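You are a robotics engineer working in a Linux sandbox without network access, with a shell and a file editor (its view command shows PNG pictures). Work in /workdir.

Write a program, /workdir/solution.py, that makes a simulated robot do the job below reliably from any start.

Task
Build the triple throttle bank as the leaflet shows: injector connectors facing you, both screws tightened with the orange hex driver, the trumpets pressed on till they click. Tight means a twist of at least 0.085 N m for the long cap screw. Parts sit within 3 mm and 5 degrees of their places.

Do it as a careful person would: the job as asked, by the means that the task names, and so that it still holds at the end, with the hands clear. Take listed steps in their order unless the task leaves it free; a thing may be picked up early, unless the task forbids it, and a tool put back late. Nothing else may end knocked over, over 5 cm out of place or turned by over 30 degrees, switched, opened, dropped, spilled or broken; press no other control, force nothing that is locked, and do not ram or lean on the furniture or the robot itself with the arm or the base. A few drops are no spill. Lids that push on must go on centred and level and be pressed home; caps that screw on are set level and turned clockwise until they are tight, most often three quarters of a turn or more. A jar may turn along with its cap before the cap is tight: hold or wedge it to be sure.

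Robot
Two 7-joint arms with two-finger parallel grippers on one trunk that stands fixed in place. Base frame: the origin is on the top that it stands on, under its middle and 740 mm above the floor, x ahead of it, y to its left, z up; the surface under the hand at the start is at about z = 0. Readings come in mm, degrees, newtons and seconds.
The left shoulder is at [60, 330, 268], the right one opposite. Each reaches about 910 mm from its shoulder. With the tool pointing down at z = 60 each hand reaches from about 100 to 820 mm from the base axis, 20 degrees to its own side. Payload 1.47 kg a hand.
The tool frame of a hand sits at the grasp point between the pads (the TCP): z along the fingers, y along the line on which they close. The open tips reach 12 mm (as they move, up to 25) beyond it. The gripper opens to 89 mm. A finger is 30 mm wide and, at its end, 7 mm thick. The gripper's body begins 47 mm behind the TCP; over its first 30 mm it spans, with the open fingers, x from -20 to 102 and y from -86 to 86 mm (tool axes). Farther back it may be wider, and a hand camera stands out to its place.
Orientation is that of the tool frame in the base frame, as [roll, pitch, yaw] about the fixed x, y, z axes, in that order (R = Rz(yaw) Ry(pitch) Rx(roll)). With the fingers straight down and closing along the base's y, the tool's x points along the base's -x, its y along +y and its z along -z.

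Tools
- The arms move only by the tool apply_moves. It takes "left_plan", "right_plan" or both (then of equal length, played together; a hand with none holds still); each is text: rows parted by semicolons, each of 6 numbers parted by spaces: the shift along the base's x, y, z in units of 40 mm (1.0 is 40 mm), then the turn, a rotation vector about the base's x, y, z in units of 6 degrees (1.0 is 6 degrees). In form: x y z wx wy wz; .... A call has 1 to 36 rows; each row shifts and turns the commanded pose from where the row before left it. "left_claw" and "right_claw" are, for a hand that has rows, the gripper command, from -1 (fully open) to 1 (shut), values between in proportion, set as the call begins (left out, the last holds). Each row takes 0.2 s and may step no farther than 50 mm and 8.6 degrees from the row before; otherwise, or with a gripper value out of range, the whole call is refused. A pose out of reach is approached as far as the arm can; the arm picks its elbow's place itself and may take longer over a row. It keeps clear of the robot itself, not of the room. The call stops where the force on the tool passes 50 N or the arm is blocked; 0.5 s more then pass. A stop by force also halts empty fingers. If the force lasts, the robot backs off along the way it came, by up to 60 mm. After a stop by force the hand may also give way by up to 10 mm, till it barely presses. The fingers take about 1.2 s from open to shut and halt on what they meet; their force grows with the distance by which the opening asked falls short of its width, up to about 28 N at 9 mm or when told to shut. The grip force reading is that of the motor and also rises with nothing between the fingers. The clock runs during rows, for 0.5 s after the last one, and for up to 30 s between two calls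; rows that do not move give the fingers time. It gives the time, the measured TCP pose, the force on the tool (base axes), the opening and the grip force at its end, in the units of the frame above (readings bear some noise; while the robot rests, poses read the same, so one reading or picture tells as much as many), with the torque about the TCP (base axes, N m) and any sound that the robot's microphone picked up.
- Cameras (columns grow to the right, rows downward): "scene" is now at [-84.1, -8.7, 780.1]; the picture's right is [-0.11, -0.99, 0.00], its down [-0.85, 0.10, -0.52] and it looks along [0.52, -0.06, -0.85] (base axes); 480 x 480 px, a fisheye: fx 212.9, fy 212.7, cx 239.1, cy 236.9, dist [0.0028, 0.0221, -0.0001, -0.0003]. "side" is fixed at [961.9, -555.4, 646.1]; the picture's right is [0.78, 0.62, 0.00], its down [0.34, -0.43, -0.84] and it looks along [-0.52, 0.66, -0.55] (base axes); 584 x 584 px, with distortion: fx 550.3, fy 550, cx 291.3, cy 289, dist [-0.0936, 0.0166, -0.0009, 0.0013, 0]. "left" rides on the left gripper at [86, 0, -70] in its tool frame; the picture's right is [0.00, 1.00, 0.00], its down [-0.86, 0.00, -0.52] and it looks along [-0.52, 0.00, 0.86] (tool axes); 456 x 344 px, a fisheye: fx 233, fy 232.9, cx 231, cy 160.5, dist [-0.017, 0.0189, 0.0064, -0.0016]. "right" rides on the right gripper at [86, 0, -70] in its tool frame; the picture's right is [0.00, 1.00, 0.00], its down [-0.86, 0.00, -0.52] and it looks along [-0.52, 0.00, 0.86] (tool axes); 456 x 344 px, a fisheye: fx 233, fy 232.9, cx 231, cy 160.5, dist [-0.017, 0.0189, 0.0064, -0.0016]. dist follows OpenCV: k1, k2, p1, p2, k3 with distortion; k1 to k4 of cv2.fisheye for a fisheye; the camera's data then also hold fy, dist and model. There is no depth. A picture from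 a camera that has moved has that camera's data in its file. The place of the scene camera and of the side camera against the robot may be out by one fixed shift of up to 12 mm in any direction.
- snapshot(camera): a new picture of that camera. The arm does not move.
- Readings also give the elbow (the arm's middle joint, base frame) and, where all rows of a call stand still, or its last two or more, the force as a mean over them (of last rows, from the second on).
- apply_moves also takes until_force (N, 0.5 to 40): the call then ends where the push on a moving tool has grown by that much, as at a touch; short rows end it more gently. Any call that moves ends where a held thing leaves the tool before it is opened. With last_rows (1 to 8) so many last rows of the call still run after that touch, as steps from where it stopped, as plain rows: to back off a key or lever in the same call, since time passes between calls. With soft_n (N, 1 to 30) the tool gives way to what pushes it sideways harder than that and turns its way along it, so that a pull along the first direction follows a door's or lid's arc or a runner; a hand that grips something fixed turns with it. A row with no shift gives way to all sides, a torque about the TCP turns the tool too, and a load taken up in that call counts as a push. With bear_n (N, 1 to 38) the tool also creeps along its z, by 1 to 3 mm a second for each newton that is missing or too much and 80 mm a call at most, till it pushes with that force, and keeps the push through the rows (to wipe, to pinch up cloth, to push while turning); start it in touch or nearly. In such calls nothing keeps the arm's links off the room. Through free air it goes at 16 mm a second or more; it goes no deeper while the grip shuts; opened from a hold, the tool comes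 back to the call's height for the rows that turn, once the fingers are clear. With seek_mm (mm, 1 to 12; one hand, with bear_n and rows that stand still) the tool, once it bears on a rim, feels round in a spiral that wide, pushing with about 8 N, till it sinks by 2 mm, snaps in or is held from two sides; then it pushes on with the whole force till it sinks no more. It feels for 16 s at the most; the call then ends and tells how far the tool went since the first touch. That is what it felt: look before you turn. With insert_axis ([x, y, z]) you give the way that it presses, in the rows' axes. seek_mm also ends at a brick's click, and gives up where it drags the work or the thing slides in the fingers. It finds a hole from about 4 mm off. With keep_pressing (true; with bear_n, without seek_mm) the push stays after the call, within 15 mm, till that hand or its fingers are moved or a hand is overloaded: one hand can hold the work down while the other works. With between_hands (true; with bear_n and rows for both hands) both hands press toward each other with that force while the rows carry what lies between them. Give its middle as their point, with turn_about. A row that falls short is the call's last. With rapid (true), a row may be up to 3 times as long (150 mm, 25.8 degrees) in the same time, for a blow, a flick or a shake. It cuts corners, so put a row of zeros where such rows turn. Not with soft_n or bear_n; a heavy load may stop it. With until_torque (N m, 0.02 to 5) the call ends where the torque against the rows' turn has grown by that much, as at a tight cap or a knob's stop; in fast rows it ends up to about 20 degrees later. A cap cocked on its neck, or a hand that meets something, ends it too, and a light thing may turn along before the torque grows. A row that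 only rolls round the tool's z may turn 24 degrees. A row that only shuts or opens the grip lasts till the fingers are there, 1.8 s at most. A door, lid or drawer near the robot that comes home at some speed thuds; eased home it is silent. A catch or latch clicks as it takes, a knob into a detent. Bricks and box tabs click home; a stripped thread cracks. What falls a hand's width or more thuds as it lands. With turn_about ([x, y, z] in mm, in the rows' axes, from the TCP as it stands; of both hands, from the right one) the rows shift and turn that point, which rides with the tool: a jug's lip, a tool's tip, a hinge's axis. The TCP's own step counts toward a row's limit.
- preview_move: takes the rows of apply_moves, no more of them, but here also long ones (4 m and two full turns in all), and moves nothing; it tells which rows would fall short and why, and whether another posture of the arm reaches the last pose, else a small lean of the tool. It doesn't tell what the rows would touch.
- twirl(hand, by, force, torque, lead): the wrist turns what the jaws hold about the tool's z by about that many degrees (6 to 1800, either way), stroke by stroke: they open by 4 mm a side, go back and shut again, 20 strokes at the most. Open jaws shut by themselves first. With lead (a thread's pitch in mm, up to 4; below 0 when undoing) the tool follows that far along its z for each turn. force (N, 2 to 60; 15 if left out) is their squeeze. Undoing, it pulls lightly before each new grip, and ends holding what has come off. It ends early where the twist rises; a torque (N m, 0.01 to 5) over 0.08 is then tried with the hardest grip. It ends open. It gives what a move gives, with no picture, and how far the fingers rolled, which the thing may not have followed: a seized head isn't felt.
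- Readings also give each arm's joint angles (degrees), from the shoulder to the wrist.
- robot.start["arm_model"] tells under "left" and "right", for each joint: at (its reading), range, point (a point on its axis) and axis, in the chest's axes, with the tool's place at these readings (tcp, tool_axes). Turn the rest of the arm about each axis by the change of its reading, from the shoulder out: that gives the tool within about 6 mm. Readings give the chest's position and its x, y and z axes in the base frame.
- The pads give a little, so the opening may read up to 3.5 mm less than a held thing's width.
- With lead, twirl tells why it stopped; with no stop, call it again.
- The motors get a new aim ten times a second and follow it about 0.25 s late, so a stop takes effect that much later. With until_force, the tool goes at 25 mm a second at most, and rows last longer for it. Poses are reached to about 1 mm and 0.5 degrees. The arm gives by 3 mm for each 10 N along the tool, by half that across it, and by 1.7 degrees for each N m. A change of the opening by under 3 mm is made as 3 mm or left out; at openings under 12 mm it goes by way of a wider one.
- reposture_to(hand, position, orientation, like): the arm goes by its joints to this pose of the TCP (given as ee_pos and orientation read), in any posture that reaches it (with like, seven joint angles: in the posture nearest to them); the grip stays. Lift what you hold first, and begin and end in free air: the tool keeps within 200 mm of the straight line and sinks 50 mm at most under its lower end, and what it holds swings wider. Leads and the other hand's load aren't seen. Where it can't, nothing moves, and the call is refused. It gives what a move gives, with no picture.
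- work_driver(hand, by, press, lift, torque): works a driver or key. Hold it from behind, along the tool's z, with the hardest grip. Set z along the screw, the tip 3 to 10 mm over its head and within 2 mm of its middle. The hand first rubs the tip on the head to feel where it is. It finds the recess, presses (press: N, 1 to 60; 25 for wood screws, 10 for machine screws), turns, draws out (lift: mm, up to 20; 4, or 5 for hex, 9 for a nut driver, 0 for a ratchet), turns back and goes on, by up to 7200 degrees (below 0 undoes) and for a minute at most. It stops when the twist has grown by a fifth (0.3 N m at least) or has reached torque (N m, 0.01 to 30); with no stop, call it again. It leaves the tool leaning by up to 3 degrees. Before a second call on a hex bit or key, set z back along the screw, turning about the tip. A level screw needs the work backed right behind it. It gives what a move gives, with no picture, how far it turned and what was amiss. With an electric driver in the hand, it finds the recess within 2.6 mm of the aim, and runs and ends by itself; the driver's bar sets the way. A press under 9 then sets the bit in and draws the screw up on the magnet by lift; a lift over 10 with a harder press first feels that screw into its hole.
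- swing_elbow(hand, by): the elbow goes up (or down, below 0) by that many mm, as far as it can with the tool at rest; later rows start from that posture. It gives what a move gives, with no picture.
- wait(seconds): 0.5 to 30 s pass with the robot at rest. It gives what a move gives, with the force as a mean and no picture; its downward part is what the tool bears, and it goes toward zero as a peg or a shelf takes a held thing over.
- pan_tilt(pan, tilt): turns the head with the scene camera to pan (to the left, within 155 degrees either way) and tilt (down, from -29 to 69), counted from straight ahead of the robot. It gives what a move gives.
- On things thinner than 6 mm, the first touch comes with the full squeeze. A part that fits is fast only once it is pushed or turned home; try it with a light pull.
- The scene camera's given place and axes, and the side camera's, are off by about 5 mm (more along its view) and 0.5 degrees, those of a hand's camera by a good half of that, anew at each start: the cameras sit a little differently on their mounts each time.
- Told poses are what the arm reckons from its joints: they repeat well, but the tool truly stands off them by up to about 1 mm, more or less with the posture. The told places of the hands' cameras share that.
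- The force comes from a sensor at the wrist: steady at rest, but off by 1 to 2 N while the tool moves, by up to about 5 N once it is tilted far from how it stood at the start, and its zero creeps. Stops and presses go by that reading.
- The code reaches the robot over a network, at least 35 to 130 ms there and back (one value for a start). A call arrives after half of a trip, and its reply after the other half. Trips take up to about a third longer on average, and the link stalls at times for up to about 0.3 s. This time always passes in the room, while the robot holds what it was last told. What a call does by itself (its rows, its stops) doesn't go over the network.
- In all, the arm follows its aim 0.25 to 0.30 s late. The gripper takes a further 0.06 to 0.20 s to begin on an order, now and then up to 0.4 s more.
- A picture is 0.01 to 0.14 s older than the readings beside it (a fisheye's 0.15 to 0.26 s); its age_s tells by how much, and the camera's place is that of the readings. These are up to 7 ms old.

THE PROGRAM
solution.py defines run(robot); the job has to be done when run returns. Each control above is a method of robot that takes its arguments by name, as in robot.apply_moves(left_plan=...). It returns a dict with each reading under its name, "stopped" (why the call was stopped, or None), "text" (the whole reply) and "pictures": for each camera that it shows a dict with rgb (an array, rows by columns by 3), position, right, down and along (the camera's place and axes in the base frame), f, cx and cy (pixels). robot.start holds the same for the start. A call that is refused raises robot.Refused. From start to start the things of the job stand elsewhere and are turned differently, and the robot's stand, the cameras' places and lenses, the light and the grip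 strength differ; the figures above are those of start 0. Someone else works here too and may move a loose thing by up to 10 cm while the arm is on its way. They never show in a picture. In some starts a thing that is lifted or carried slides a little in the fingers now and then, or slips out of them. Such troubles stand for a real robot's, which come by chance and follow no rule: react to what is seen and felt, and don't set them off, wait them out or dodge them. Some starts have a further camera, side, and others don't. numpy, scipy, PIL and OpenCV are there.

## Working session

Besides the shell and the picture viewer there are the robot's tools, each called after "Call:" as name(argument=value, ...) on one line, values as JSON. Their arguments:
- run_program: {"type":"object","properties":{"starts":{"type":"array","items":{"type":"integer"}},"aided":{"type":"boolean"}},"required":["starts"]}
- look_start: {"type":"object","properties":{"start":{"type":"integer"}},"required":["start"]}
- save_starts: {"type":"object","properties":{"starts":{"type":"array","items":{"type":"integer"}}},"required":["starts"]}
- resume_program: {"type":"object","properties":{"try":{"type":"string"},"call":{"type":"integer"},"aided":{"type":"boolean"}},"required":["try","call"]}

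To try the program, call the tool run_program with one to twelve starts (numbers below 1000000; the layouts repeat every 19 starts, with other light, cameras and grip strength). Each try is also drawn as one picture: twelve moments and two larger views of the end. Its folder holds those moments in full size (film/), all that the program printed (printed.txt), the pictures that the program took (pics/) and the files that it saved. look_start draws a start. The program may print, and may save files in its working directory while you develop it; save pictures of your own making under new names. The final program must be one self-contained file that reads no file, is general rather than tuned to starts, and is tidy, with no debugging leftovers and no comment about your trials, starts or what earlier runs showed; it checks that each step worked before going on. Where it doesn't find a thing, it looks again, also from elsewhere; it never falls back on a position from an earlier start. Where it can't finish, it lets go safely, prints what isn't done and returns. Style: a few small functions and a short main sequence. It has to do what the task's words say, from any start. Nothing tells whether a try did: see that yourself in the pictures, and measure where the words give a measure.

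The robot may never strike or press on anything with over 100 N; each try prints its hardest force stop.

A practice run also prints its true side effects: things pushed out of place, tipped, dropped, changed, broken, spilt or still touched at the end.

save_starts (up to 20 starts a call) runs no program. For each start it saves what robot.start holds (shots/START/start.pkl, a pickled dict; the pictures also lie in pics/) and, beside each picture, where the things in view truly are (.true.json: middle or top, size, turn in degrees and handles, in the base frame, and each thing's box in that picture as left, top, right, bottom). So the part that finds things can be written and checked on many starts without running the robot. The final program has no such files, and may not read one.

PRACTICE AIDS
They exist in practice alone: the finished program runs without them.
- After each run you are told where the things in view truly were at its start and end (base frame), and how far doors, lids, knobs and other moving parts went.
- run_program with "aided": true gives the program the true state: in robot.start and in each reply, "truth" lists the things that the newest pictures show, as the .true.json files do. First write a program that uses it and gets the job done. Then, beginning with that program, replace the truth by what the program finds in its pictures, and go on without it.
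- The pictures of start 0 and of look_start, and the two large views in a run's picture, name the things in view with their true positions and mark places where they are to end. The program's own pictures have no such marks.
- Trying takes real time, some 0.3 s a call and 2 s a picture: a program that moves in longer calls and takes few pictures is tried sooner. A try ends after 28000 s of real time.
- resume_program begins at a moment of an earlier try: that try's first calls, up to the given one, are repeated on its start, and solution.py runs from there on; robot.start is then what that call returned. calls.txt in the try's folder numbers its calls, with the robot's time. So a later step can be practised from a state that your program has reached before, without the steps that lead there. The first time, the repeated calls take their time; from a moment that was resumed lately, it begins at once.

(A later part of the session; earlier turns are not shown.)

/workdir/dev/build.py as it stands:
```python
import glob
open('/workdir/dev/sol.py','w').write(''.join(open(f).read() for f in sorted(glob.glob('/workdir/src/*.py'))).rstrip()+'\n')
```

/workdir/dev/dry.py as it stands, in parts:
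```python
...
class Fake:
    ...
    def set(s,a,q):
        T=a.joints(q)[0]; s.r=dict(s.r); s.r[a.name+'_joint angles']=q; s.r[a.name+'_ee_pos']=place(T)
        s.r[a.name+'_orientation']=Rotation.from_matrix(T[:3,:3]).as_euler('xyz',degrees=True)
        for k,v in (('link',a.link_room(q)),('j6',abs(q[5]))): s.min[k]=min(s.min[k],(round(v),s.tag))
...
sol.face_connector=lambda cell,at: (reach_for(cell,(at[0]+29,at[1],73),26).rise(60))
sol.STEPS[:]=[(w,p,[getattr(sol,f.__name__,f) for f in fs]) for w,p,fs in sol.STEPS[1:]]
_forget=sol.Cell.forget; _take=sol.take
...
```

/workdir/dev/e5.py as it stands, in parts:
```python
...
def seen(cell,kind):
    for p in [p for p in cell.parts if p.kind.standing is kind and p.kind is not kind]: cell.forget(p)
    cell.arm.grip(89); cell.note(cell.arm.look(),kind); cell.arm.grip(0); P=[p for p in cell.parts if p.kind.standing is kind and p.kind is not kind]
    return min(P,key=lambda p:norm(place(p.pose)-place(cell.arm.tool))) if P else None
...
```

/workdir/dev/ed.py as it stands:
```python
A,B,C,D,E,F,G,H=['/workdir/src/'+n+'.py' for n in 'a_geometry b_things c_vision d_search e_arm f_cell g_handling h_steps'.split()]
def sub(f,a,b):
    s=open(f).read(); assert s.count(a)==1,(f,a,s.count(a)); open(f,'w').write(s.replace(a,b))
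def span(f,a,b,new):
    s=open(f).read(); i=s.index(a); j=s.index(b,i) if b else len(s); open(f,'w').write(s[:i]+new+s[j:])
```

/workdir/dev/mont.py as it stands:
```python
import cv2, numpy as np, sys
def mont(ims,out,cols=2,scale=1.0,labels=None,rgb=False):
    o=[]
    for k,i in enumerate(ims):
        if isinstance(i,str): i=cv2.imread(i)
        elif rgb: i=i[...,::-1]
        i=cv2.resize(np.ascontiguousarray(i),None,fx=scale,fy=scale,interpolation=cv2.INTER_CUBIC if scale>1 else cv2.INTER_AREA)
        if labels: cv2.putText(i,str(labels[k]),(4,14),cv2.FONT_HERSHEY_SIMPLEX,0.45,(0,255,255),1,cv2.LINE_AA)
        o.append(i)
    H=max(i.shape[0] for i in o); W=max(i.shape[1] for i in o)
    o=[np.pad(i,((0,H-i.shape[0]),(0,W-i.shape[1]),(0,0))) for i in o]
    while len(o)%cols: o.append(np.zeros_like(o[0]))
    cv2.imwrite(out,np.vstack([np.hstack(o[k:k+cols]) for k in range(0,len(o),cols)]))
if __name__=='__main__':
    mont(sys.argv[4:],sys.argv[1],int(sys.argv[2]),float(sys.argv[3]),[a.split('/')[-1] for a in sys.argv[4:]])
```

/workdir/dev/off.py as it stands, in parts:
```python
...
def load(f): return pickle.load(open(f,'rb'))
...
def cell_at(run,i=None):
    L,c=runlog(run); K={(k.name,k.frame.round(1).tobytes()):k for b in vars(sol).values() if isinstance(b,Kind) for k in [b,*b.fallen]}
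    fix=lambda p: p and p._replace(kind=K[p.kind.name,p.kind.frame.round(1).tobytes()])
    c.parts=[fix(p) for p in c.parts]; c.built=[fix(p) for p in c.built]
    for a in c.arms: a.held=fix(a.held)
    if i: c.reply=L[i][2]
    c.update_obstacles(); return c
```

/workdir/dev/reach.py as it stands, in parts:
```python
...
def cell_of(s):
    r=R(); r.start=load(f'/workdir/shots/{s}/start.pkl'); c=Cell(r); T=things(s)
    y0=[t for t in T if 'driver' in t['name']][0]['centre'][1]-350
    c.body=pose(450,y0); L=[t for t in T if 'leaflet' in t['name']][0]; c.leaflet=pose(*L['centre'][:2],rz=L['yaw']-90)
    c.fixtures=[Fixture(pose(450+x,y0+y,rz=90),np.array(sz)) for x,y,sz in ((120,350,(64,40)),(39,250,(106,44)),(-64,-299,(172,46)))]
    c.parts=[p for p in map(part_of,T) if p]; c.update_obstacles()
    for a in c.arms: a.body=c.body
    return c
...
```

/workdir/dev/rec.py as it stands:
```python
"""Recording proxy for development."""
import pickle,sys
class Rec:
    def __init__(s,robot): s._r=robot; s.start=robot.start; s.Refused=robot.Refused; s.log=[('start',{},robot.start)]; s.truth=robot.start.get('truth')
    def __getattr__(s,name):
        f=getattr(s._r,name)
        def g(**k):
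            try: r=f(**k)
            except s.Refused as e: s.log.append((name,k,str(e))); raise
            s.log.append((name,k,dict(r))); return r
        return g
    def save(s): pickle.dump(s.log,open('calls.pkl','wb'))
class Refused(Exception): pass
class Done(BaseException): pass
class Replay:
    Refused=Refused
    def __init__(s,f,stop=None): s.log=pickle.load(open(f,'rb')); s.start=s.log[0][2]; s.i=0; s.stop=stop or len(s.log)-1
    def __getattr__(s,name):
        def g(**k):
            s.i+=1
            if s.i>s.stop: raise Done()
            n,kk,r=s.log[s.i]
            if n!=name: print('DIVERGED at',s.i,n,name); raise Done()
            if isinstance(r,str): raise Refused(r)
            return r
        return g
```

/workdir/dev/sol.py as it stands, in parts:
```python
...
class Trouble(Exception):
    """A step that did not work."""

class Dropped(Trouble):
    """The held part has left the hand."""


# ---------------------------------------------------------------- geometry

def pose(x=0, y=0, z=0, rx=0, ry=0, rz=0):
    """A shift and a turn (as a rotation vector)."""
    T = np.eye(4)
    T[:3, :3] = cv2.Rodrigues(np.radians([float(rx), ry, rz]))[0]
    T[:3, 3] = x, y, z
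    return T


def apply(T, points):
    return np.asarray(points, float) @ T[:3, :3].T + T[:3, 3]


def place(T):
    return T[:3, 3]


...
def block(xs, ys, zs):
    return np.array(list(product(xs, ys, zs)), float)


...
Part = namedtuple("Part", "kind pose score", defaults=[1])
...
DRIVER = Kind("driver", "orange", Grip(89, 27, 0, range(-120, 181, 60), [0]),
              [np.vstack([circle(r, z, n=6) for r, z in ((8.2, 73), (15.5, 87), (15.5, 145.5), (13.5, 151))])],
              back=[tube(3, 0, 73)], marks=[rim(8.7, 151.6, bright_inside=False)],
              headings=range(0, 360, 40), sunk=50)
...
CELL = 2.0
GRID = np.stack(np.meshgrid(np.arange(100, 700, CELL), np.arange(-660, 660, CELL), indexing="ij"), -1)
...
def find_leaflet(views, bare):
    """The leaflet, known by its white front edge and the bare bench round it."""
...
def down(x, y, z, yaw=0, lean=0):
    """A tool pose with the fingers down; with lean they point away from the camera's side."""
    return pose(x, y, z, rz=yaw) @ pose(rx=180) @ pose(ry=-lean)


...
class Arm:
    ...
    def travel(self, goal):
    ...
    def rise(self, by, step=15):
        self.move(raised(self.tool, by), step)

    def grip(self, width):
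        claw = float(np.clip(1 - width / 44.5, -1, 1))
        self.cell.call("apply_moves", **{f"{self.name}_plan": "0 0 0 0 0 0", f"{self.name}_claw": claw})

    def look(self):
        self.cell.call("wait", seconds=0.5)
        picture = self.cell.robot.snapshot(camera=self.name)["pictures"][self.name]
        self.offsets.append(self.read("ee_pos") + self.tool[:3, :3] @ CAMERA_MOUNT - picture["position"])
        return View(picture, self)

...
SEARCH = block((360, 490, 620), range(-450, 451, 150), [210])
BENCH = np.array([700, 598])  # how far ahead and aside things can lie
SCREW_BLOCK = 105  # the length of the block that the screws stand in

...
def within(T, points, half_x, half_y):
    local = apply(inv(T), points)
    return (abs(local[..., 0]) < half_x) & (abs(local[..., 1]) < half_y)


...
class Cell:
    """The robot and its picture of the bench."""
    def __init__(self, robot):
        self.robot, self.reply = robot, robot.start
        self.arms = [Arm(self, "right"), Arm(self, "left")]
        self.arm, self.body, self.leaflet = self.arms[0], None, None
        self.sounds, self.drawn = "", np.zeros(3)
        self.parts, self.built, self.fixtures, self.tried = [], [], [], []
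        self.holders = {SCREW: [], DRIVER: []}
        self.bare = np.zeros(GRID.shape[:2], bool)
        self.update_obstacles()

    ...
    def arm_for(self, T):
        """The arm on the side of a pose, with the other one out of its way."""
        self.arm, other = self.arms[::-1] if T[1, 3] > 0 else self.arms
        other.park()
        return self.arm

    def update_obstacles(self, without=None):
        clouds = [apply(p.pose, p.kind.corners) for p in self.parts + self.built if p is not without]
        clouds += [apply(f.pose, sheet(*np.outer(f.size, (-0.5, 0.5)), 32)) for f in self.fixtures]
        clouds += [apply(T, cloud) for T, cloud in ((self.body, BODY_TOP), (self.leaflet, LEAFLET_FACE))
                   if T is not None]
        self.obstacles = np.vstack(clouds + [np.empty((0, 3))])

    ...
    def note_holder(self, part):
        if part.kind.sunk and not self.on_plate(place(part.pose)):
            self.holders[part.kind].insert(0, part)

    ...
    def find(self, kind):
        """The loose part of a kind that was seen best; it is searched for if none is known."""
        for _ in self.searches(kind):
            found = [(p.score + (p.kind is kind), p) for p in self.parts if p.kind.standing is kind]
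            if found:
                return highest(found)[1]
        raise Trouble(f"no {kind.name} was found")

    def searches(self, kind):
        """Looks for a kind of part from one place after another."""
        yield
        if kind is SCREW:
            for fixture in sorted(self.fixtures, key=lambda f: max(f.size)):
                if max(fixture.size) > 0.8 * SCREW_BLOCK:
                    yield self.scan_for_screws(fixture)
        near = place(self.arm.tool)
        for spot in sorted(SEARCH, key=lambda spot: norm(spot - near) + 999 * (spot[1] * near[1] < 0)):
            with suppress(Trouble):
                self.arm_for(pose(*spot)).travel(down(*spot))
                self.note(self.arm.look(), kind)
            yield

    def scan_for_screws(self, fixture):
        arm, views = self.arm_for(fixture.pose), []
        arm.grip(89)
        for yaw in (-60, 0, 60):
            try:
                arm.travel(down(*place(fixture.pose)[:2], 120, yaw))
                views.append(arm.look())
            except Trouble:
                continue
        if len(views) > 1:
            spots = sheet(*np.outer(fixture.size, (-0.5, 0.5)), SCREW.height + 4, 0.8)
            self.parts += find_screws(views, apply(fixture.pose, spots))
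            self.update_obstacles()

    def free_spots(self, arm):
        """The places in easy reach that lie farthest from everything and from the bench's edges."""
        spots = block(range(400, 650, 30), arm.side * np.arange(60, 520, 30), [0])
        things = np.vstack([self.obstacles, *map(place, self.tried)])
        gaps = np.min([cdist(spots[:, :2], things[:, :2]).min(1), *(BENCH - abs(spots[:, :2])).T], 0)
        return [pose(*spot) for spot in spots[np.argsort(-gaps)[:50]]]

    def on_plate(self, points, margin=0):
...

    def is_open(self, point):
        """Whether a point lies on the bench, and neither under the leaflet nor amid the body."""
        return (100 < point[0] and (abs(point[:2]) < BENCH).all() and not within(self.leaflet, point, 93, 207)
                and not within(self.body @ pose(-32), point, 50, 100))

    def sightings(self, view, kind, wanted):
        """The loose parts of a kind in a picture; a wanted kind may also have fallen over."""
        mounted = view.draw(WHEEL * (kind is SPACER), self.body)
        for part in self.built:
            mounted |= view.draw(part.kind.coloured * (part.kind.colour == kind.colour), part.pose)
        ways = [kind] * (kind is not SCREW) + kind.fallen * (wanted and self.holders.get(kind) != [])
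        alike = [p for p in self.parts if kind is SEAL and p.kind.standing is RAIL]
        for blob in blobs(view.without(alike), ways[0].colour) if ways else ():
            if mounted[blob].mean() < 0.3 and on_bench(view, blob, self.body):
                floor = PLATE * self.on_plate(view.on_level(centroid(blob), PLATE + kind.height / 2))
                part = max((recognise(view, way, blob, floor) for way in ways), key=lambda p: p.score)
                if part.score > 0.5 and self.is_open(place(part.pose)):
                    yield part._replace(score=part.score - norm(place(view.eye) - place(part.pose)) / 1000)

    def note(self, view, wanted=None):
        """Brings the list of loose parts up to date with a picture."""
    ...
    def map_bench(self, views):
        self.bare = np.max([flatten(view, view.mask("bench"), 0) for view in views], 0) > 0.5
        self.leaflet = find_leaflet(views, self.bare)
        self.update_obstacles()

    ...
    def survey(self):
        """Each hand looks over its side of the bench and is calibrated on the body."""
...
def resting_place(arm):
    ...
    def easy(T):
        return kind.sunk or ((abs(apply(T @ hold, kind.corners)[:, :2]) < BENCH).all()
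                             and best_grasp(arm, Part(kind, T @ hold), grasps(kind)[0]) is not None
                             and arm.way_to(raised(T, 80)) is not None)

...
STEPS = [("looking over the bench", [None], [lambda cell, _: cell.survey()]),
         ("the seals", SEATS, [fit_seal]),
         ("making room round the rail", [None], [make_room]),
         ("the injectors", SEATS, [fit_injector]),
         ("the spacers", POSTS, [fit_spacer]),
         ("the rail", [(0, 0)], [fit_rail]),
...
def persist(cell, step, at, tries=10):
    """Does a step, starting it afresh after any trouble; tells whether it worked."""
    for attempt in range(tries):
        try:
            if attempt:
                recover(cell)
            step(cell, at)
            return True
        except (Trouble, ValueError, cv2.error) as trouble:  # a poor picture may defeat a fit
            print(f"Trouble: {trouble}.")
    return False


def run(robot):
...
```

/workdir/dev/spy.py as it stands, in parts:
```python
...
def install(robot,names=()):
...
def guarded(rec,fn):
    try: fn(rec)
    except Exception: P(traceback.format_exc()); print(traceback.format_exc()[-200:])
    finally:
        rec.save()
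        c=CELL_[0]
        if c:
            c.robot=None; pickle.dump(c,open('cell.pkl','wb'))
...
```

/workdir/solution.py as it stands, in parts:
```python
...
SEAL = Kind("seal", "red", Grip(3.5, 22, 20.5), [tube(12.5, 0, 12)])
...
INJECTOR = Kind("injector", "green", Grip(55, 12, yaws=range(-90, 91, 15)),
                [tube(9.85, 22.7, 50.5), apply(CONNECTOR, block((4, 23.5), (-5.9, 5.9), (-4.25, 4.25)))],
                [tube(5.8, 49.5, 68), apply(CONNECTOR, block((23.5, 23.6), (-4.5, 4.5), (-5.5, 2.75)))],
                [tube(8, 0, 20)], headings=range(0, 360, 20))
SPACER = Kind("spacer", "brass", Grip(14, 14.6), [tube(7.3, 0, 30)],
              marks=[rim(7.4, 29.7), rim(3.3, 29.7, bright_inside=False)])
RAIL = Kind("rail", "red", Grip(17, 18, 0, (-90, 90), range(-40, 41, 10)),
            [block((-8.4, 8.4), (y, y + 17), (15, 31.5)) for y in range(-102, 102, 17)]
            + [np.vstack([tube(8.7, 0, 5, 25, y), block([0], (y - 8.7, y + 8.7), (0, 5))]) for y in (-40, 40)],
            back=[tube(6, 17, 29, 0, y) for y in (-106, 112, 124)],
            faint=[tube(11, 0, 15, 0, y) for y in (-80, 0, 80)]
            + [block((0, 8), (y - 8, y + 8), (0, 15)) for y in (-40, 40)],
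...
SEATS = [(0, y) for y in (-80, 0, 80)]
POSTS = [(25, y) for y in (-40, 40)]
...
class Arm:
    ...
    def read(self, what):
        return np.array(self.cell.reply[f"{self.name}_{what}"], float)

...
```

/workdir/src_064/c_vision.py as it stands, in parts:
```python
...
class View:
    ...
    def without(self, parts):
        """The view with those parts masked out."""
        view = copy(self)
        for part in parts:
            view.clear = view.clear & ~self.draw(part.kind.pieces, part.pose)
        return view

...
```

```bash
cd /workdir/dev; cat > e66.py <<'EOF'
from ed import *
sub(A,'''class Dropped(Trouble):
    """The held part has left the hand."""
''','''class Dropped(Trouble):
    """The held part has left the hand."""


class Lost(Trouble):
    """A part is nowhere to be seen."""
''')
sub(F,'''BENCH = np.array([700, 598])  # how far ahead and aside things can lie
''','')
sub(F,'''        self.bare = np.zeros(GRID.shape[:2], bool)
''','''        self.bare = self.bench = None
''')
sub(F,'''        raise Trouble(f"no {kind.name} was found")''','''        raise Lost(f"no {kind.name} was found")''')
span(F,'''        near = place(self.arm.tool)
''','''    def scan_for_screws''','''        for yaw in (0, 35, -35):
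            near, spots = place(self.arm.tool), SEARCH + (0, self.body[1, 3], 0)
            for spot in sorted(spots, key=lambda spot: norm(spot - near) + 999 * (spot[1] * near[1] < 0)):
                with suppress(Trouble):
                    self.arm_for(pose(*spot)).travel(down(*spot, yaw))
                    self.note(self.arm.look(), kind)
                yield

''')
sub(F,'''        spots = block(range(400, 650, 30), arm.side * np.arange(60, 520, 30), [0])
        things = np.vstack([self.obstacles, *map(place, self.tried)])
        gaps = np.min([cdist(spots[:, :2], things[:, :2]).min(1), *(BENCH - abs(spots[:, :2])).T], 0)
        return [pose(*spot) for spot in spots[np.argsort(-gaps)[:50]]]
''','''        spots = block(range(400, 650, 30), arm.side * np.arange(60, 580, 30), [0])
        things = np.vstack([self.obstacles, *map(place, self.tried)])
        gaps = np.minimum(cdist(spots[:, :2], things[:, :2]).min(1), self.inside_edges(spots))
        return [pose(*spot) for spot in spots[np.argsort(-gaps)[:50]]]

    def inside_edges(self, points):
        """How far points lie inside the edges of the bench."""
        return np.minimum(points[..., :2] - self.bench[0], self.bench[1] - points[..., :2]).min(-1)
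''')
span(F,'''    def is_open(self, point):''','''    def sightings''','''    def is_open(self, point, overhang=0):
        """Whether a point lies on the bench, and neither under the leaflet nor amid the body."""
        return (100 < point[0] and self.inside_edges(point) > -overhang and not within(self.leaflet, point, 93, 207)
                and not within(self.body @ pose(-32), point, 50, 100))

''')
sub(F,'''self.is_open(place(part.pose)):''','''self.is_open(place(part.pose), OVERHANG):''')
sub(F,'''SCREW_BLOCK = 105''','''OVERHANG = 100  # how far beyond the part of the bench that was mapped a part may still lie
SCREW_BLOCK = 105''')
sub(F,'''        self.leaflet = find_leaflet(views, self.bare)
''','''        self.bench = GRID[tuple(np.flatnonzero(self.bare.mean(axis) > 0.15)[[0, -1]] for axis in (1, 0))]
        self.leaflet = find_leaflet(views, self.bare)
''')
sub(G,'''((abs(apply(T @ hold, kind.corners)[:, :2]) < BENCH).all()''','''(arm.cell.inside_edges(apply(T @ hold, kind.corners)).min() > 5''')
sub(H,'''            print(f"Trouble: {trouble}.")
''','''            print(f"Trouble: {trouble}.")
            if isinstance(trouble, Lost):
                break
''')
EOF
python3 e66.py; python3 build.py; python3 lint.py; cd ..; ls runs/*/cell.pkl | tail -50; cat dev/lay.py; grep -n "bare" src/*.py
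```

```text
lines 1588 max len 117
long fit 37
['# The mix of R, G, B that brings a colour out, and its bounds in (log R/G, log B/G).', "# The finger tips' height on a part, its width, the opening asked, and the turns and shifts to choose from.", '# one end may rest on something', "# the height of the body's base plate", '# a sign hangs behind the robot', '# with a load the robot declines wider swings of a joint, or takes ways of its own', '# driving swings the shoulder inward', '# out from under something', '# how far beyond the part of the bench that was mapped a part may still lie', '# the length of the block that the screws stand in', '# finger tips at this height pass over all loose parts but the driver', '# how much wider than a part the fingers open', '# Ways to put the finger tips on a part, as (lean, shift, roll); leaning further would ground the camera.', "# of the fingers' lower corner", '# it touches something of its colour', '# it gets a look from another side', '# the fingers centre it', '# the ground behind it is too dark', '# it does not show against its block', '# N m, twice what the screws need', '# it may have dropped into its place', '# it has rolled onto its edge and is held by its faces', '# the push settles the seal under it', '# its thread may have caught', '# at that height the bit shows against the rail', '# a poor picture may defeat a fit']
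runs/035_start16/cell.pkl
runs/035_start2/cell.pkl
runs/035_start7/cell.pkl
runs/035_start8/cell.pkl
runs/036_start2/cell.pkl
runs/036_start7/cell.pkl
runs/036_start8/cell.pkl
runs/036_start9/cell.pkl
runs/037_start10/cell.pkl
runs/037_start4/cell.pkl
runs/038_start10/cell.pkl
runs/038_start4/cell.pkl
runs/043_start4/cell.pkl
runs/044_start4/cell.pkl
runs/045_start4/cell.pkl
runs/046_start4/cell.pkl
runs/047_start10/cell.pkl
runs/047_start13/cell.pkl
runs/047_start4/cell.pkl
runs/048_start13/cell.pkl
runs/048_start4/cell.pkl
runs/048_start6/cell.pkl
runs/049_start27/cell.pkl
runs/049_start28/cell.pkl
runs/049_start29/cell.pkl
runs/049_start30/cell.pkl
runs/049_start31/cell.pkl
runs/049_start32/cell.pkl
runs/050_start29/cell.pkl
runs/050_start33/cell.pkl
runs/050_start34/cell.pkl
runs/050_start35/cell.pkl
runs/050_start36/cell.pkl
runs/050_start37/cell.pkl
runs/051_start34/cell.pkl
runs/052_start38/cell.pkl
runs/052_start39/cell.pkl
runs/052_start40/cell.pkl
runs/052_start41/cell.pkl
runs/052_start42/cell.pkl
runs/052_start43/cell.pkl
runs/054_start55/cell.pkl
runs/055_start55/cell.pkl
runs/058_start57/cell.pkl
runs/059_start59/cell.pkl
runs/060_start57/cell.pkl
runs/061_start59/cell.pkl
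runs/062_start57/cell.pkl
runs/062_start59/cell.pkl
runs/063_start59/cell.pkl
import json,glob,numpy as np
def things(s):
    out=[]
    for f in glob.glob(f'/workdir/shots/{s}/pics/*.true.json'):
        T=json.load(open(f)); T=T if isinstance(T,list) else T.get('things',T)
        for t in T:
            if not any(o['name']==t['name'] and np.allclose(o['centre'],t['centre'],atol=2) for o in out): out.append(t)
    return out
if __name__=='__main__':
  for s in range(19):
    T=things(s); L=[t for t in T if 'leaflet' in t['name']][0]
    a=np.radians(L['yaw']-90); n=np.array([np.cos(a),np.sin(a)]); u=np.array([-n[1],n[0]])
    o=[]
    for t in T:
        if t is L: continue
        p=np.array(t['centre'][:2]); d=p-L['centre'][:2]
        r=min(np.hypot(p[0]-60,abs(p[1])-330),999)
        if r<270 or (d@n<200 and abs(d@u)<290): o.append(f"{t['name'].split()[-1]}{p.astype(int).tolist()} r{r:.0f} n{d@n:.0f} u{d@u:.0f}")
    print(s,len(T),'; '.join(o))
src/d_search.py:48:def find_leaflet(views, bare):
src/d_search.py:49:    """The leaflet, known by its white front edge and the bare bench round it."""
src/d_search.py:51:    inside = np.float32(np.minimum(white, 1) - 2 * bare)
src/d_search.py:54:              (np.float32(bare), [(101, y) for y in front] + list(product(side, (-215, 215))))]
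src/d_search.py:62:    """Whether a patch is wholly in view and borders on the bare bench or the front of the body's base."""
src/e_arm.py:103:        """The gap to the things on the bench, of the hand as it is or of the bare hand at an opening."""
src/f_cell.py:45:        self.bare = self.bench = None
src/f_cell.py:192:        covered = np.uint8(~self.bare & ~self.taken(points, 8))
src/f_cell.py:213:        self.bare = np.max([flatten(view, view.mask("bench"), 0) for view in views], 0) > 0.5
src/f_cell.py:214:        self.bench = GRID[tuple(np.flatnonzero(self.bare.mean(axis) > 0.15)[[0, -1]] for axis in (1, 0))]
src/f_cell.py:215:        self.leaflet = find_leaflet(views, self.bare)
```

```bash
cd /workdir/dev; cat > e67.py <<'EOF'
from ed import *
sub(F,'''        self.bench = GRID[tuple(np.flatnonzero(self.bare.mean(axis) > 0.15)[[0, -1]] for axis in (1, 0))]
''','''        xs, ys = GRID[self.bare.mean(1) > 0.15, 0, 0], GRID[0, self.bare.mean(0) > 0.15, 1]
        self.bench = np.array([(xs.min(), ys.min()), (xs.max(), ys.max())])
''')
EOF
python3 e67.py; python3 build.py; cat > t46.py <<'EOF'
from off import *
import os
for f in sorted(glob.glob('/workdir/runs/0[45]*/cell.pkl'))[3:]:
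    c=load(f)
    if c.body is None: continue
    xs, ys = GRID[c.bare.mean(1) > 0.15, 0, 0], GRID[0, c.bare.mean(0) > 0.15, 1]
    print(f.split('/')[-2], place(c.body)[:2], xs.min(), xs.max(), ys.min(), ys.max(), 'rel', ys.min()-c.body[1,3].round(), ys.max()-c.body[1,3].round())
EOF
python3 t46.py
```

```text
046_start4 [449.9 -23.7] 100.0 654.0 -660.0 648.0 rel -636.0 672.0
047_start10 [450.1 -25.5] 100.0 654.0 -660.0 646.0 rel -634.0 672.0
047_start13 [ 449.7 -125.3] 100.0 656.0 -660.0 658.0 rel -535.0 783.0
047_start4 [449.9 -23.8] 100.0 654.0 -660.0 648.0 rel -636.0 672.0
048_start13 [ 449.8 -125. ] 100.0 656.0 -660.0 658.0 rel -535.0 783.0
048_start4 [449.8 -23.6] 100.0 654.0 -660.0 648.0 rel -636.0 672.0
048_start6 [ 450.8 -124.5] 100.0 654.0 -660.0 658.0 rel -535.0 783.0
049_start27 [449.4  74. ] 100.0 654.0 -602.0 658.0 rel -676.0 584.0
049_start28 [450.5 -24.5] 100.0 654.0 -660.0 648.0 rel -636.0 672.0
049_start29 [449.2 -24.9] 100.0 656.0 -660.0 648.0 rel -635.0 673.0
049_start30 [450.5 -74.8] 100.0 654.0 -660.0 596.0 rel -585.0 671.0
049_start31 [449.9 -24.4] 100.0 654.0 -660.0 646.0 rel -636.0 670.0
049_start32 [ 449.7 -124.9] 100.0 656.0 -660.0 658.0 rel -535.0 783.0
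050_start29 [449.1 -24.9] 100.0 654.0 -660.0 646.0 rel -635.0 671.0
050_start33 [450.   75.2] 100.0 654.0 -602.0 658.0 rel -677.0 583.0
050_start34 [450.3 -25.6] 100.0 654.0 -660.0 648.0 rel -634.0 674.0
050_start35 [451.5 -25.2] 100.0 654.0 -660.0 648.0 rel -635.0 673.0
050_start36 [450.2 -25.1] 100.0 654.0 -660.0 646.0 rel -635.0 671.0
050_start37 [450.9  76.2] 100.0 654.0 -600.0 658.0 rel -676.0 582.0
051_start34 [450.3 -25.6] 100.0 654.0 -660.0 648.0 rel -634.0 674.0
052_start38 [450.5  74.8] 100.0 654.0 -602.0 658.0 rel -677.0 583.0
052_start39 [449.5 -25.4] 100.0 654.0 -660.0 648.0 rel -635.0 673.0
052_start40 [449.1 -24.5] 100.0 654.0 -660.0 648.0 rel -635.0 673.0
052_start41 [450.1 -24.9] 100.0 654.0 -660.0 648.0 rel -635.0 673.0
052_start42 [451.2 -25.2] 100.0 654.0 -660.0 646.0 rel -635.0 671.0
052_start43 [449.6 -24.4] 100.0 656.0 -660.0 648.0 rel -636.0 672.0
054_start55 [451.5 -24.8] 100.0 656.0 -660.0 648.0 rel -635.0 673.0
055_start55 [451.5 -24.8] 100.0 656.0 -660.0 648.0 rel -635.0 673.0
058_start57 [450.5  74.8] 100.0 654.0 -602.0 658.0 rel -677.0 583.0
059_start59 [450.5  74.8] 100.0 654.0 -602.0 658.0 rel -677.0 583.0
```

```bash
cd /workdir/dev; cat > t46.py <<'EOF'
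from off import *
import os
ims=[]
for f in sorted(glob.glob('/workdir/runs/0[345]*/cell.pkl'))[3:]:
    c=load(f)
    if c.body is None or not hasattr(c,'bare'): continue
    cont=max(cv2.findContours(cv2.morphologyEx(np.uint8(c.bare),cv2.MORPH_OPEN,np.ones((9,9))), cv2.RETR_EXTERNAL, cv2.CHAIN_APPROX_SIMPLE)[0],key=cv2.contourArea)
    P=GRID[0,0]+CELL*cont[:,0,::-1]
    print(f.split('/')[-2], place(c.body)[:2], P.min(0),P.max(0), 'rel', P.min(0)[1]-c.body[1,3].round(), P.max(0)[1]-c.body[1,3].round())
    if '047_start13' in f or '049_start27' in f: ims.append(c.bare[::-1,::-1]*255)
cv2.imwrite('/workdir/my/out.png',np.uint8(np.vstack(ims)))
EOF
python3 t46.py | tail -42
```

```text
035_start8 [450.6  74.5] [ 100. -608.] [654. 658.] rel -683.0 583.0
036_start2 [449.4 -25.6] [ 100. -660.] [654. 650.] rel -634.0 676.0
036_start7 [451.2 -25.1] [ 100. -660.] [654. 652.] rel -635.0 677.0
036_start8 [450.6  74.6] [ 100. -606.] [654. 658.] rel -681.0 583.0
036_start9 [450.2 -25.6] [ 100. -660.] [654. 648.] rel -634.0 674.0
037_start10 [450.  -25.4] [ 100. -660.] [654. 648.] rel -635.0 673.0
037_start4 [450.  -23.8] [ 100. -660.] [654. 650.] rel -636.0 674.0
038_start10 [450.2 -25.6] [ 100. -660.] [654. 646.] rel -634.0 672.0
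038_start4 [449.9 -23.8] [ 100. -660.] [654. 650.] rel -636.0 674.0
043_start4 [449.9 -23.8] [ 100. -660.] [654. 650.] rel -636.0 674.0
044_start4 [450.  -23.8] [ 100. -660.] [654. 648.] rel -636.0 672.0
045_start4 [450.  -23.7] [ 100. -660.] [654. 654.] rel -636.0 678.0
046_start4 [449.9 -23.7] [ 100. -660.] [654. 650.] rel -636.0 674.0
047_start10 [450.1 -25.5] [ 100. -660.] [654. 648.] rel -634.0 674.0
047_start13 [ 449.7 -125.3] [ 100. -660.] [656. 552.] rel -535.0 677.0
047_start4 [449.9 -23.8] [ 100. -660.] [654. 648.] rel -636.0 672.0
048_start13 [ 449.8 -125. ] [ 100. -660.] [656. 550.] rel -535.0 675.0
048_start4 [449.8 -23.6] [ 100. -660.] [654. 652.] rel -636.0 676.0
048_start6 [ 450.8 -124.5] [ 100. -660.] [654. 554.] rel -535.0 679.0
049_start27 [449.4  74. ] [ 100. -606.] [654. 658.] rel -680.0 584.0
049_start28 [450.5 -24.5] [ 100. -660.] [654. 650.] rel -636.0 674.0
049_start29 [449.2 -24.9] [ 100. -660.] [656. 650.] rel -635.0 675.0
049_start30 [450.5 -74.8] [ 100. -660.] [654. 600.] rel -585.0 675.0
049_start31 [449.9 -24.4] [ 100. -660.] [654. 646.] rel -636.0 670.0
049_start32 [ 449.7 -124.9] [ 100. -660.] [656. 554.] rel -535.0 679.0
050_start29 [449.1 -24.9] [ 100. -660.] [654. 648.] rel -635.0 673.0
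050_start33 [450.   75.2] [ 100. -606.] [656. 658.] rel -681.0 583.0
050_start34 [450.3 -25.6] [ 100. -660.] [654. 656.] rel -634.0 682.0
050_start35 [451.5 -25.2] [ 100. -660.] [654. 654.] rel -635.0 679.0
050_start36 [450.2 -25.1] [ 100. -660.] [656. 648.] rel -635.0 673.0
050_start37 [450.9  76.2] [ 100. -602.] [656. 658.] rel -678.0 582.0
051_start34 [450.3 -25.6] [ 100. -660.] [654. 656.] rel -634.0 682.0
052_start38 [450.5  74.8] [ 100. -604.] [654. 658.] rel -679.0 583.0
052_start39 [449.5 -25.4] [ 100. -660.] [654. 650.] rel -635.0 675.0
052_start40 [449.1 -24.5] [ 100. -660.] [656. 654.] rel -635.0 679.0
052_start41 [450.1 -24.9] [ 100. -660.] [654. 656.] rel -635.0 681.0
052_start42 [451.2 -25.2] [ 100. -660.] [656. 648.] rel -635.0 673.0
052_start43 [449.6 -24.4] [ 100. -660.] [656. 652.] rel -636.0 676.0
054_start55 [451.5 -24.8] [ 100. -660.] [656. 650.] rel -635.0 675.0
055_start55 [451.5 -24.8] [ 100. -660.] [656. 650.] rel -635.0 675.0
058_start57 [450.5  74.8] [ 100. -604.] [654. 658.] rel -679.0 583.0
059_start59 [450.5  74.8] [ 100. -604.] [654. 658.] rel -679.0 583.0
```

View /workdir/my/out.png

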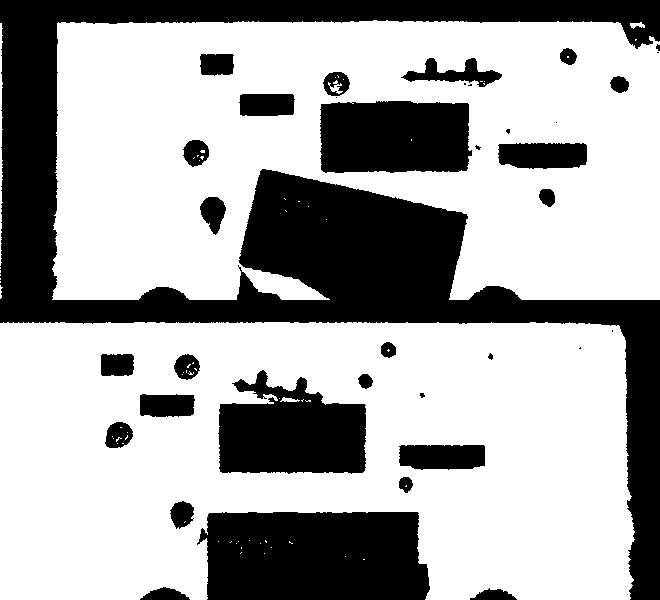

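```bash
cd /workdir/dev; cat > e68.py <<'EOF'
from ed import *
sub(F,'''        xs, ys = GRID[self.bare.mean(1) > 0.15, 0, 0], GRID[0, self.bare.mean(0) > 0.15, 1]
        self.bench = np.array([(xs.min(), ys.min()), (xs.max(), ys.max())])
''','''        wide = GRID[cv2.morphologyEx(np.uint8(self.bare), cv2.MORPH_OPEN, np.ones((41, 41))) > 0]
        self.bench = wide.min(0), wide.max(0)
''')
sub('/workdir/dev/reach.py','''    c.parts=[p for p in map(part_of,T) if p]; c.update_obstacles()
''','''    c.bench=np.array([100,max(-660,y0-674)]),np.array([654,min(658,y0+672)])
    c.parts=[p for p in map(part_of,T) if p]; c.update_obstacles()
    for p in c.parts: c.note_holder(p)
''')
sub('/workdir/dev/dry.py','''sol.STEPS[:]=''','''sol.under_tab=lambda v,T: T
sol.still_in_place=lambda c: c.built
sol.STEPS[:]=''')
sub('/workdir/dev/off.py','''    c.update_obstacles(); return c''','''    wide=GRID[cv2.morphologyEx(np.uint8(c.bare),cv2.MORPH_OPEN,np.ones((41,41)))>0]; c.bench=wide.min(0),wide.max(0)
    c.update_obstacles(); return c''')
EOF
python3 e68.py; python3 build.py; cat > t46.py <<'EOF'
from off import *
out=[]
for f in sorted(glob.glob('/workdir/runs/0[3456]*/cell.pkl'))[3:]:
    c=load(f)
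    if c.body is None or not hasattr(c,'bare'): continue
    P=GRID[cv2.morphologyEx(np.uint8(c.bare),cv2.MORPH_OPEN,np.ones((41,41)))>0]
    out.append((int(round(c.body[1,3]/25)*25),*map(int,P.min(0)),*map(int,P.max(0))))
print(sorted(set(out)))
EOF
python3 t46.py; (time python3 dry.py 0 0 1 2 3 4 5 6 7 8 9 > /tmp/d1.txt 2>&1 &  time python3 dry.py 0 10 11 12 13 14 15 16 17 18 > /tmp/d2.txt 2>&1; wait); cat /tmp/d1.txt /tmp/d2.txt
```

```text
[(-125, 100, -660, 654, 544), (-125, 100, -660, 654, 546), (-125, 100, -660, 654, 548), (-125, 100, -660, 656, 544), (-75, 100, -660, 654, 594), (-75, 100, -660, 654, 598), (-25, 100, -660, 652, 642), (-25, 100, -660, 652, 644), (-25, 100, -660, 652, 646), (-25, 100, -660, 654, 642), (-25, 100, -660, 654, 644), (-25, 100, -660, 654, 646), (-25, 100, -660, 654, 648), (-25, 100, -660, 656, 646), (75, 100, -598, 652, 658), (75, 100, -598, 654, 658), (75, 100, -596, 654, 658), (75, 100, -594, 654, 658)]
0 ok {'link': (2, 'injector[ 306 -249]h-159l0'), 'j6': (28, 'spacer[ 385 -102]h-155l0')} takes 15
1 ok {'link': (11, 'seal[ 559 -392]h107l0'), 'j6': (27, 'rail[400 450]h-0l0')} takes 18
2 ok {'link': (4, 'injector[ 305 -461]h-179l0'), 'j6': (28, 'trumpet[390 268]h-12l0')} takes 17
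3 ok {'link': (10, 'trumpet[315 335]h168l0'), 'j6': (22, 'seal[ 345 -168]h-174l0')} takes 15
4 ok {'link': (15, 'seal[ 575 -480]h-88l0'), 'j6': (28, 'trumpet[372 252]h171l0')} takes 15
5 ok {'link': (6, 'injector[ 287 -397]h-163l10'), 'j6': (16, 'trumpet[289 310]h144l10')} takes 17
6 ok {'link': (3, 'injector[ 231 -387]h-63l20'), 'j6': (22, 'seal[ 334 -172]h39l0')} takes 17
7 ok {'link': (4, 'trumpet[276 266]h-45l10'), 'j6': (25, 'spacer[ 316 -110]h83l0')} takes 19
8 ok {'link': (14, 'trumpet[273 294]h-77l10'), 'j6': (22, 'seal[ 332 -153]h-75l0')} takes 17
9 ok {'link': (6, 'trumpet[311 331]h110l0'), 'j6': (28, 'seal[ 460 -194]h21l0')} takes 15
10 ok {'link': (6, 'injector[ 306 -310]h-150l0'), 'j6': (29, 'seal[ 400 -540]h0l0')} takes 17
11 ok {'link': (17, '<lambda>'), 'j6': (23, 'spacer[ 238 -402]h-103l20')} takes 18
12 ok {'link': (15, 'injector[ 335 -385]h-89l0'), 'j6': (27, 'spacer[ 406 -450]h-68l0')} takes 16
13 ok {'link': (4, 'injector[ 317 -310]h-43l0'), 'j6': (26, 'spacer[ 404 -297]h-84l0')} takes 18
14 ok {'link': (4, 'injector[ 255 -165]h38l0'), 'j6': (15, 'trumpet[277 415]h176l10')} takes 16
15 ok {'link': (18, 'trumpet[504 444]h80l0'), 'j6': (22, 'seal[ 341 -192]h-116l0')} takes 16
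16 ok {'link': (6, 'trumpet[281 393]h21l10'), 'j6': (28, 'spacer[ 451 -329]h30l0')} takes 18
17 ok {'link': (10, 'seal[ 233 -431]h38l20'), 'j6': (26, 'spacer[326 -87]h-87l0')} takes 17
18 ok {'link': (10, 'fit_trumpet'), 'j6': (24, 'trumpet[266 402]h108l20')} takes 18
real	1m58.107s
user	1m55.947s
sys	0m0.388s

real	2m15.701s
user	4m9.888s
sys	0m0.519s
```

```bash
cd /workdir; grep -n "work_driver" runs/065_start76/calls.txt | tail -2; N=$(grep -n "work_driver" runs/065_start76/calls.txt | tail -1 | cut -d: -f1); sed -n "$N,$((N+45))p" runs/065_start76/calls.txt | cut -c1-200; cat my/exp_pecks.py | head -30; cat dev/spy.py
```

```text
667:667 1335.9 s work_driver
669:669 1363.8 s work_driver
669 1363.8 s work_driver
670 1364.7 s apply_moves
671 1365.6 s apply_moves
672 1366.5 s apply_moves
673 1367.4 s apply_moves
674 1368.3 s apply_moves
675 1370.2 s apply_moves
676 1371.5 s apply_moves
677 1373.7 s reposture_to
678 1375.3 s reposture_to
679 1377.1 s reposture_to
680 1378.2 s wait
681 1378.4 s snapshot
682 1379.9 s reposture_to
683 1381.0 s wait
684 1381.1 s snapshot
685 1383.2 s reposture_to
686 1384.5 s wait
687 1384.7 s snapshot
688 1386.6 s reposture_to
689 1387.8 s wait
690 1388.0 s snapshot
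691 1389.7 s reposture_to
692 1390.9 s wait
693 1391.0 s snapshot
694 1393.0 s reposture_to
695 1394.1 s wait
696 1394.2 s snapshot
697 1396.0 s reposture_to
698 1397.1 s wait
699 1397.3 s snapshot
700 1400.4 s reposture_to
701 1401.5 s wait
702 1401.6 s snapshot
703 1403.4 s reposture_to
704 1404.5 s wait
705 1404.6 s snapshot
706 1407.0 s reposture_to
707 1408.1 s wait
708 1408.2 s snapshot
709 1411.1 s reposture_to
710 1414.0 s reposture_to
711 1415.2 s wait
712 1415.3 s snapshot
713 1417.9 s reposture_to
714 1419.0 s wait
import sys; sys.path.insert(0,'/workdir/dev')
import sol, spy
from sol import *
def show(r,a,tag):
    r2=r.snapshot(camera='left')
    print(tag,place(a.tool).round(1),a.read('contact_force'),[(t['name'].split()[-1][:3],t['centre'],t['yaw'],t['tilt']) for t in r2['truth'] if t['name'].split()[-1] in('screw','rail') and abs(t['centre'][1]-place(a.tool)[1])<65])
def go(robot):
    c=spy.resumed(robot,'052_start38'); a=c.arms[1]; c.arm=a
    show(robot,a,'start'); T=a.tool
    for s in [(0,0),(0.8,0),(0.4,0.7),(-0.4,0.7),(-0.8,0),(-0.4,-0.7),(0.4,-0.7)]:
        a.settle(pose(*s)@T); a.lower(20,6,1.5); show(robot,a,s); a.move(pose(*s)@T,5)
def run(robot): spy.guarded(spy.install(robot), go)
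"""Debug tracing by monkeypatching."""
import sol, numpy as np, functools, traceback, pickle
from sol import *
from rec import Rec
np.set_printoptions(precision=1,suppress=True,linewidth=170)
LOG=open('trace.txt','w'); DEPTH=[0]; CELL_=[None]
def P(*a): print('  '*DEPTH[0]+' '.join(str(x) for x in a),file=LOG,flush=True)
def fmt(v):
    if isinstance(v,sol.Part): return f'{v.kind.name}{fmt(v.pose)} s{v.score:.2f}'
    if isinstance(v,np.ndarray) and v.shape==(4,4):
        tilt=np.degrees(np.arccos(min(1,abs(v[2,2]))))
        return f'[{v[0,3]:.1f} {v[1,3]:.1f} {v[2,3]:.1f} h{heading(v):.1f}'+(f' t{tilt:.1f}]' if tilt>0.3 else ']')
    if isinstance(v,(sol.Arm,sol.Kind)): return v.name
    if isinstance(v,(sol.Cell,sol.View)): return ''
    if isinstance(v,(tuple,list)): return '('+' '.join(fmt(x) for x in v)+')'
    if isinstance(v,float): return f'{v:.2f}'
    return str(v)
def trace(owner,name,nest=True):
    f=getattr(owner,name)
    @functools.wraps(f)
    def g(*a,**k):
        if nest: P('>',name,*[fmt(x) for x in a]); DEPTH[0]+=1
        try: r=f(*a,**k)
        except Trouble as e: P('!',name,e); raise
        finally:
            if nest: DEPTH[0]-=1
        if nest:
            if r is not None: P('<',name,fmt(r))
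        else: P('=',name,*[fmt(x) for x in a[:2]],'->',fmt(r))
        return r
    setattr(owner,name,g)
SKIP=('left','right','chest','head','text','truth','pictures','clock','arm_model','stops so far','stopped in')
def install(robot,names=()):
    rec=Rec(robot); old=sol.Cell.call
    def call(s,control,**k):
        CELL_[0]=s
        try: r=old(s,control,**k)
        except Trouble as e: P('REFUSED',control,k,e); raise
        if control=='wait': return r
        h=k.get('hand') or ('left' if 'left_plan' in k else 'right'); a=s.arms[h=='left']; R=s.reply
        extra={x:v for x,v in R.items() if not x.startswith(SKIP) and v is not None}
        opt={x:v for x,v in k.items() if not x.endswith('plan') and x not in('hand','position','orientation','like')}
        P(f'#{len(rec.log)-1} {R["clock"]:.0f}s',control[:5],h[0],fmt(a.tool),'F',a.read('contact_force'),'w',a.width,opt or '',extra or '')
        return r
    sol.Cell.call=call
    oldlook=sol.Arm.look
    def look(s):
        v=oldlook(s); T=rec.log[-1][2].get('truth') or []
        near=[t for t in T if np.hypot(*(np.array(t['centre'][:2])-place(s.tool)[:2]))<45]
        if s.held:
            k=s.held.kind.standing; C=s.carried.pose@s.held.kind.frame; mid=apply(C,{'injector':(7,0,34),'rail':(11,11.5,16)}.get(k.name,(0,0,k.height/2)))
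            c=[t for t in T if t['name'].endswith(k.name)]
            if c:
                t=min(c,key=lambda t:norm(t['centre']-mid))
                P(f'#{len(rec.log)-1} HELD',k.name,'err(tool)',(t['centre']-mid)@s.tool[:3,:3],'tilt',t['tilt'],'dyaw',round(wrap(t['yaw']-90-heading(C))) if not k.round else '','w',s.width)
                return v
        near=[t for t in near if np.hypot(*(np.array(t['centre'][:2])-place(s.tool)[:2]))<30]
        P(f'#{len(rec.log)-1} look',*[f"TRUE {t['name'].split()[-1]} {t['centre']} y{t['yaw']} t{t['tilt']}" for t in near])
        return v
    sol.Arm.look=look
    for n in ('fit_part','fit_body'): trace(sol,n,False)
    oldfit=sol.fit
    def fit(views,e,colour,T,fr,axes=None,reach=6,lens=0):
        r=oldfit(views,e,colour,T,fr,axes,reach,lens)
        if reach==12 or colour=='black' or fr[4]==3: P('SLIDE',colour,(place(r[0])-place(T))@views[0].tool[:3,:3],f'tilt {turn_between(T,r[0])@views[0].tool[:3,1]:.1f} s{r[1]:.2f}')
        return r
    sol.fit=fit
    sol.print=lambda *a: (P('PRINT',*a),print(*a))
    for n in ('plan_grasp','resting_place','fetch','sight','close_in','take','put_back','check_hold','recover','offer','feel_in','press_seal','press_trumpet','let_go','seen_at','twist','face_connector','make_room','draw_out','under_tab','follow_swivel','take_off','still_in_place',*names):
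        if hasattr(sol,n): trace(sol,n)
    if hasattr(sol,'STEPS'): sol.STEPS[:]=[(w,p,[getattr(sol,f.__name__,f) for f in fs]) for w,p,fs in sol.STEPS]
    return rec
def guarded(rec,fn):
    try: fn(rec)
    except Exception: P(traceback.format_exc()); print(traceback.format_exc()[-200:])
    finally:
        rec.save()
        c=CELL_[0]
        if c:
            c.robot=None; pickle.dump(c,open('cell.pkl','wb'))
def resumed(robot,run):
    import glob
    c=pickle.load(open(sorted(glob.glob(f'/workdir/runs/{run}*'))[0]+'/cell.pkl','rb'))
    c.robot=robot; c.reply=robot.start; c.sounds=''
    K={(k.name,k.frame.round(1).tobytes()):k for b in vars(sol).values() if isinstance(b,sol.Kind) for k in [b,*b.fallen]}
    fix=lambda p: p and p._replace(kind=K[p.kind.name,p.kind.frame.round(1).tobytes()])
    c.__dict__.pop('holder',None); c.holders={SCREW:[],DRIVER:[]}
    c.parts=[fix(p) for p in c.parts]; c.built=[fix(p) for p in c.built]
    for a in c.arms: a.held=fix(a.held)
    c.update_obstacles(); return c
```

```bash
cd /workdir; cat > my/exp_edge.py <<'EOF'
import sys,pickle; sys.path.insert(0,'/workdir/dev')
import sol, spy
from sol import *
def go(robot):
    robot.start['arm_model']=pickle.load(open('/workdir/shots/0/start.pkl','rb'))['arm_model']
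    c=Cell(robot); a=c.arms[1]
    a.rise(120); a.grip(89); c.survey()
    c.holders[DRIVER]=[Part(DRIVER,c.body@pose(120,350,4))]
    c.parts=[p for p in c.parts if p.kind.standing is not DRIVER]
    c.arm=a
    print([(p.kind.name,place(p.pose).round()) for p in c.parts],c.bench)
    print(persist(c,sol.return_driver,None)); persist(c,withdraw,None)
def run(robot): spy.guarded(spy.install(robot), go)
EOF
cat dev/rec.py; cp my/exp_edge.py solution.py
```

```text
"""Recording proxy for development."""
import pickle,sys
class Rec:
    def __init__(s,robot): s._r=robot; s.start=robot.start; s.Refused=robot.Refused; s.log=[('start',{},robot.start)]; s.truth=robot.start.get('truth')
    def __getattr__(s,name):
        f=getattr(s._r,name)
        def g(**k):
            try: r=f(**k)
            except s.Refused as e: s.log.append((name,k,str(e))); raise
            s.log.append((name,k,dict(r))); return r
        return g
    def save(s): pickle.dump(s.log,open('calls.pkl','wb'))
class Refused(Exception): pass
class Done(BaseException): pass
class Replay:
    Refused=Refused
    def __init__(s,f,stop=None): s.log=pickle.load(open(f,'rb')); s.start=s.log[0][2]; s.i=0; s.stop=stop or len(s.log)-1
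    def __getattr__(s,name):
        def g(**k):
            s.i+=1
            if s.i>s.stop: raise Done()
            n,kk,r=s.log[s.i]
            if n!=name: print('DIVERGED at',s.i,n,name); raise Done()
            if isinstance(r,str): raise Refused(r)
            return r
        return g
```

Call:
resume_program(try="065_start76", call=681, aided=true)

```text
start 76: the program ran to its end; ended at 1417 s after 30 calls; force stops 0; side effects: none; picture: runs/066_start76/film.png
truly, at the start (base frame, mm): seat seal middle [520.0, -141.0, 6.0], turned 170.0 degrees; rail injector middle [486.0, -298.0, 34.0], turned 125.0 degrees; seat seal middle [526.0, -53.0, 6.0], turned -125.0 degrees; rail injector middle [448.0, -90.0, 34.0], turned 101.0 degrees; seat seal middle [607.0, -121.0, 6.0], turned 161.0 degrees; rail injector middle [300.0, -252.0, 34.0], turned -69.0 degrees; rail spacer middle [560.0, 48.0, 15.0], turned -28.0 degrees; rail spacer middle [385.0, -102.0, 15.0], turned -65.0 degrees; fuel rail middle [617.0, 83.0, 16.0], turned 91.0 degrees; long cap screw middle [490.0, 303.0, 30.0], turned 90.0 degrees; long cap screw middle [490.0, 347.0, 30.0], turned 90.0 degrees; intake trumpet middle [409.0, 280.0, 23.0], turned 95.0 degrees; intake trumpet middle [471.0, 534.0, 23.0], turned 142.0 degrees; intake trumpet middle [527.0, 221.0, 23.0], turned -44.0 degrees; triple bank leaflet middle [227.0, 3.0, 133.0], turned 83.0 degrees; large hex driver middle [570.0, 425.0, 80.0], turned 90.0 degrees
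truly, at the end (base frame, mm): seat seal middle [450.0, 155.0, 51.0], turned 154.0 degrees; rail injector middle [457.0, 155.0, 69.0], turned 90.0 degrees; seat seal middle [450.0, 75.0, 51.0], turned -127.0 degrees; rail injector middle [457.0, -5.0, 69.0], turned 90.0 degrees; seat seal middle [450.0, -5.0, 51.0], turned 134.0 degrees; rail injector middle [457.0, 75.0, 69.0], turned 89.0 degrees; rail spacer middle [475.0, 35.0, 75.0], turned 2.0 degrees; rail spacer middle [475.0, 115.0, 75.0], turned -123.0 degrees; fuel rail middle [462.0, 87.0, 106.0], turned 90.0 degrees; long cap screw middle [475.0, 115.0, 76.0], turned 74.0 degrees; long cap screw middle [475.0, 35.0, 76.0], turned 62.0 degrees; intake trumpet middle [409.0, 280.0, 23.0], turned 95.0 degrees; intake trumpet middle [471.0, 534.0, 23.0], turned 142.0 degrees; intake trumpet middle [527.0, 221.0, 23.0], turned -44.0 degrees; triple bank leaflet middle [227.0, 3.0, 133.0], turned 83.0 degrees; large hex driver middle [657.0, 582.0, 13.0], turned 49.0 degrees
 body)
    ~~~~~~~~~~~~~~^^^^^^^^^^^
  File "/workdir/dev/sol.py", line 955, in calibrate
    raise Trouble("the throttle body is not seen clearly")
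sol.Trouble: the throttle body is not seen clearly
```

```bash
cd /workdir; python3 - <<'EOF'
s=open('my/exp_edge.py').read()
s=s.replace("    c=Cell(robot);","""    f=sol.fit_body
    def fb(views,T,*a,**k):
        c.built=[Part(kind,T@pose(*at,z)) for kind,ats,z in ((SEAL,SEATS,45),(INJECTOR,SEATS,35),(SPACER,POSTS,60),(RAIL,[(0,0)],90)) for at in ats]
        T,s=f([v.without(c.built) for v in views],T,*a,**k); return T,s+0.4
    sol.fit_body=fb
    c=Cell(robot);""")
open('my/exp_edge.py','w').write(s)
EOF
cp my/exp_edge.py solution.py; grep -n "def without" -A10 src/c_vision.py
```

```text
65:    def without(self, parts):
66-        """The view with those parts masked out."""
67-        view = copy(self)
68-        for part in parts:
69-            view.clear = view.clear & ~self.draw(part.kind.pieces, part.pose)
70-        return view
71-
72-    def outline(self, solids, T, front=()):
73-        """The border of what shows of convex solids behind others, as pairs of points in their frame."""
74-        edges = []
75-        for solid, shows in [(s, True) for s in solids] + [(s, False) for s in front]:
```

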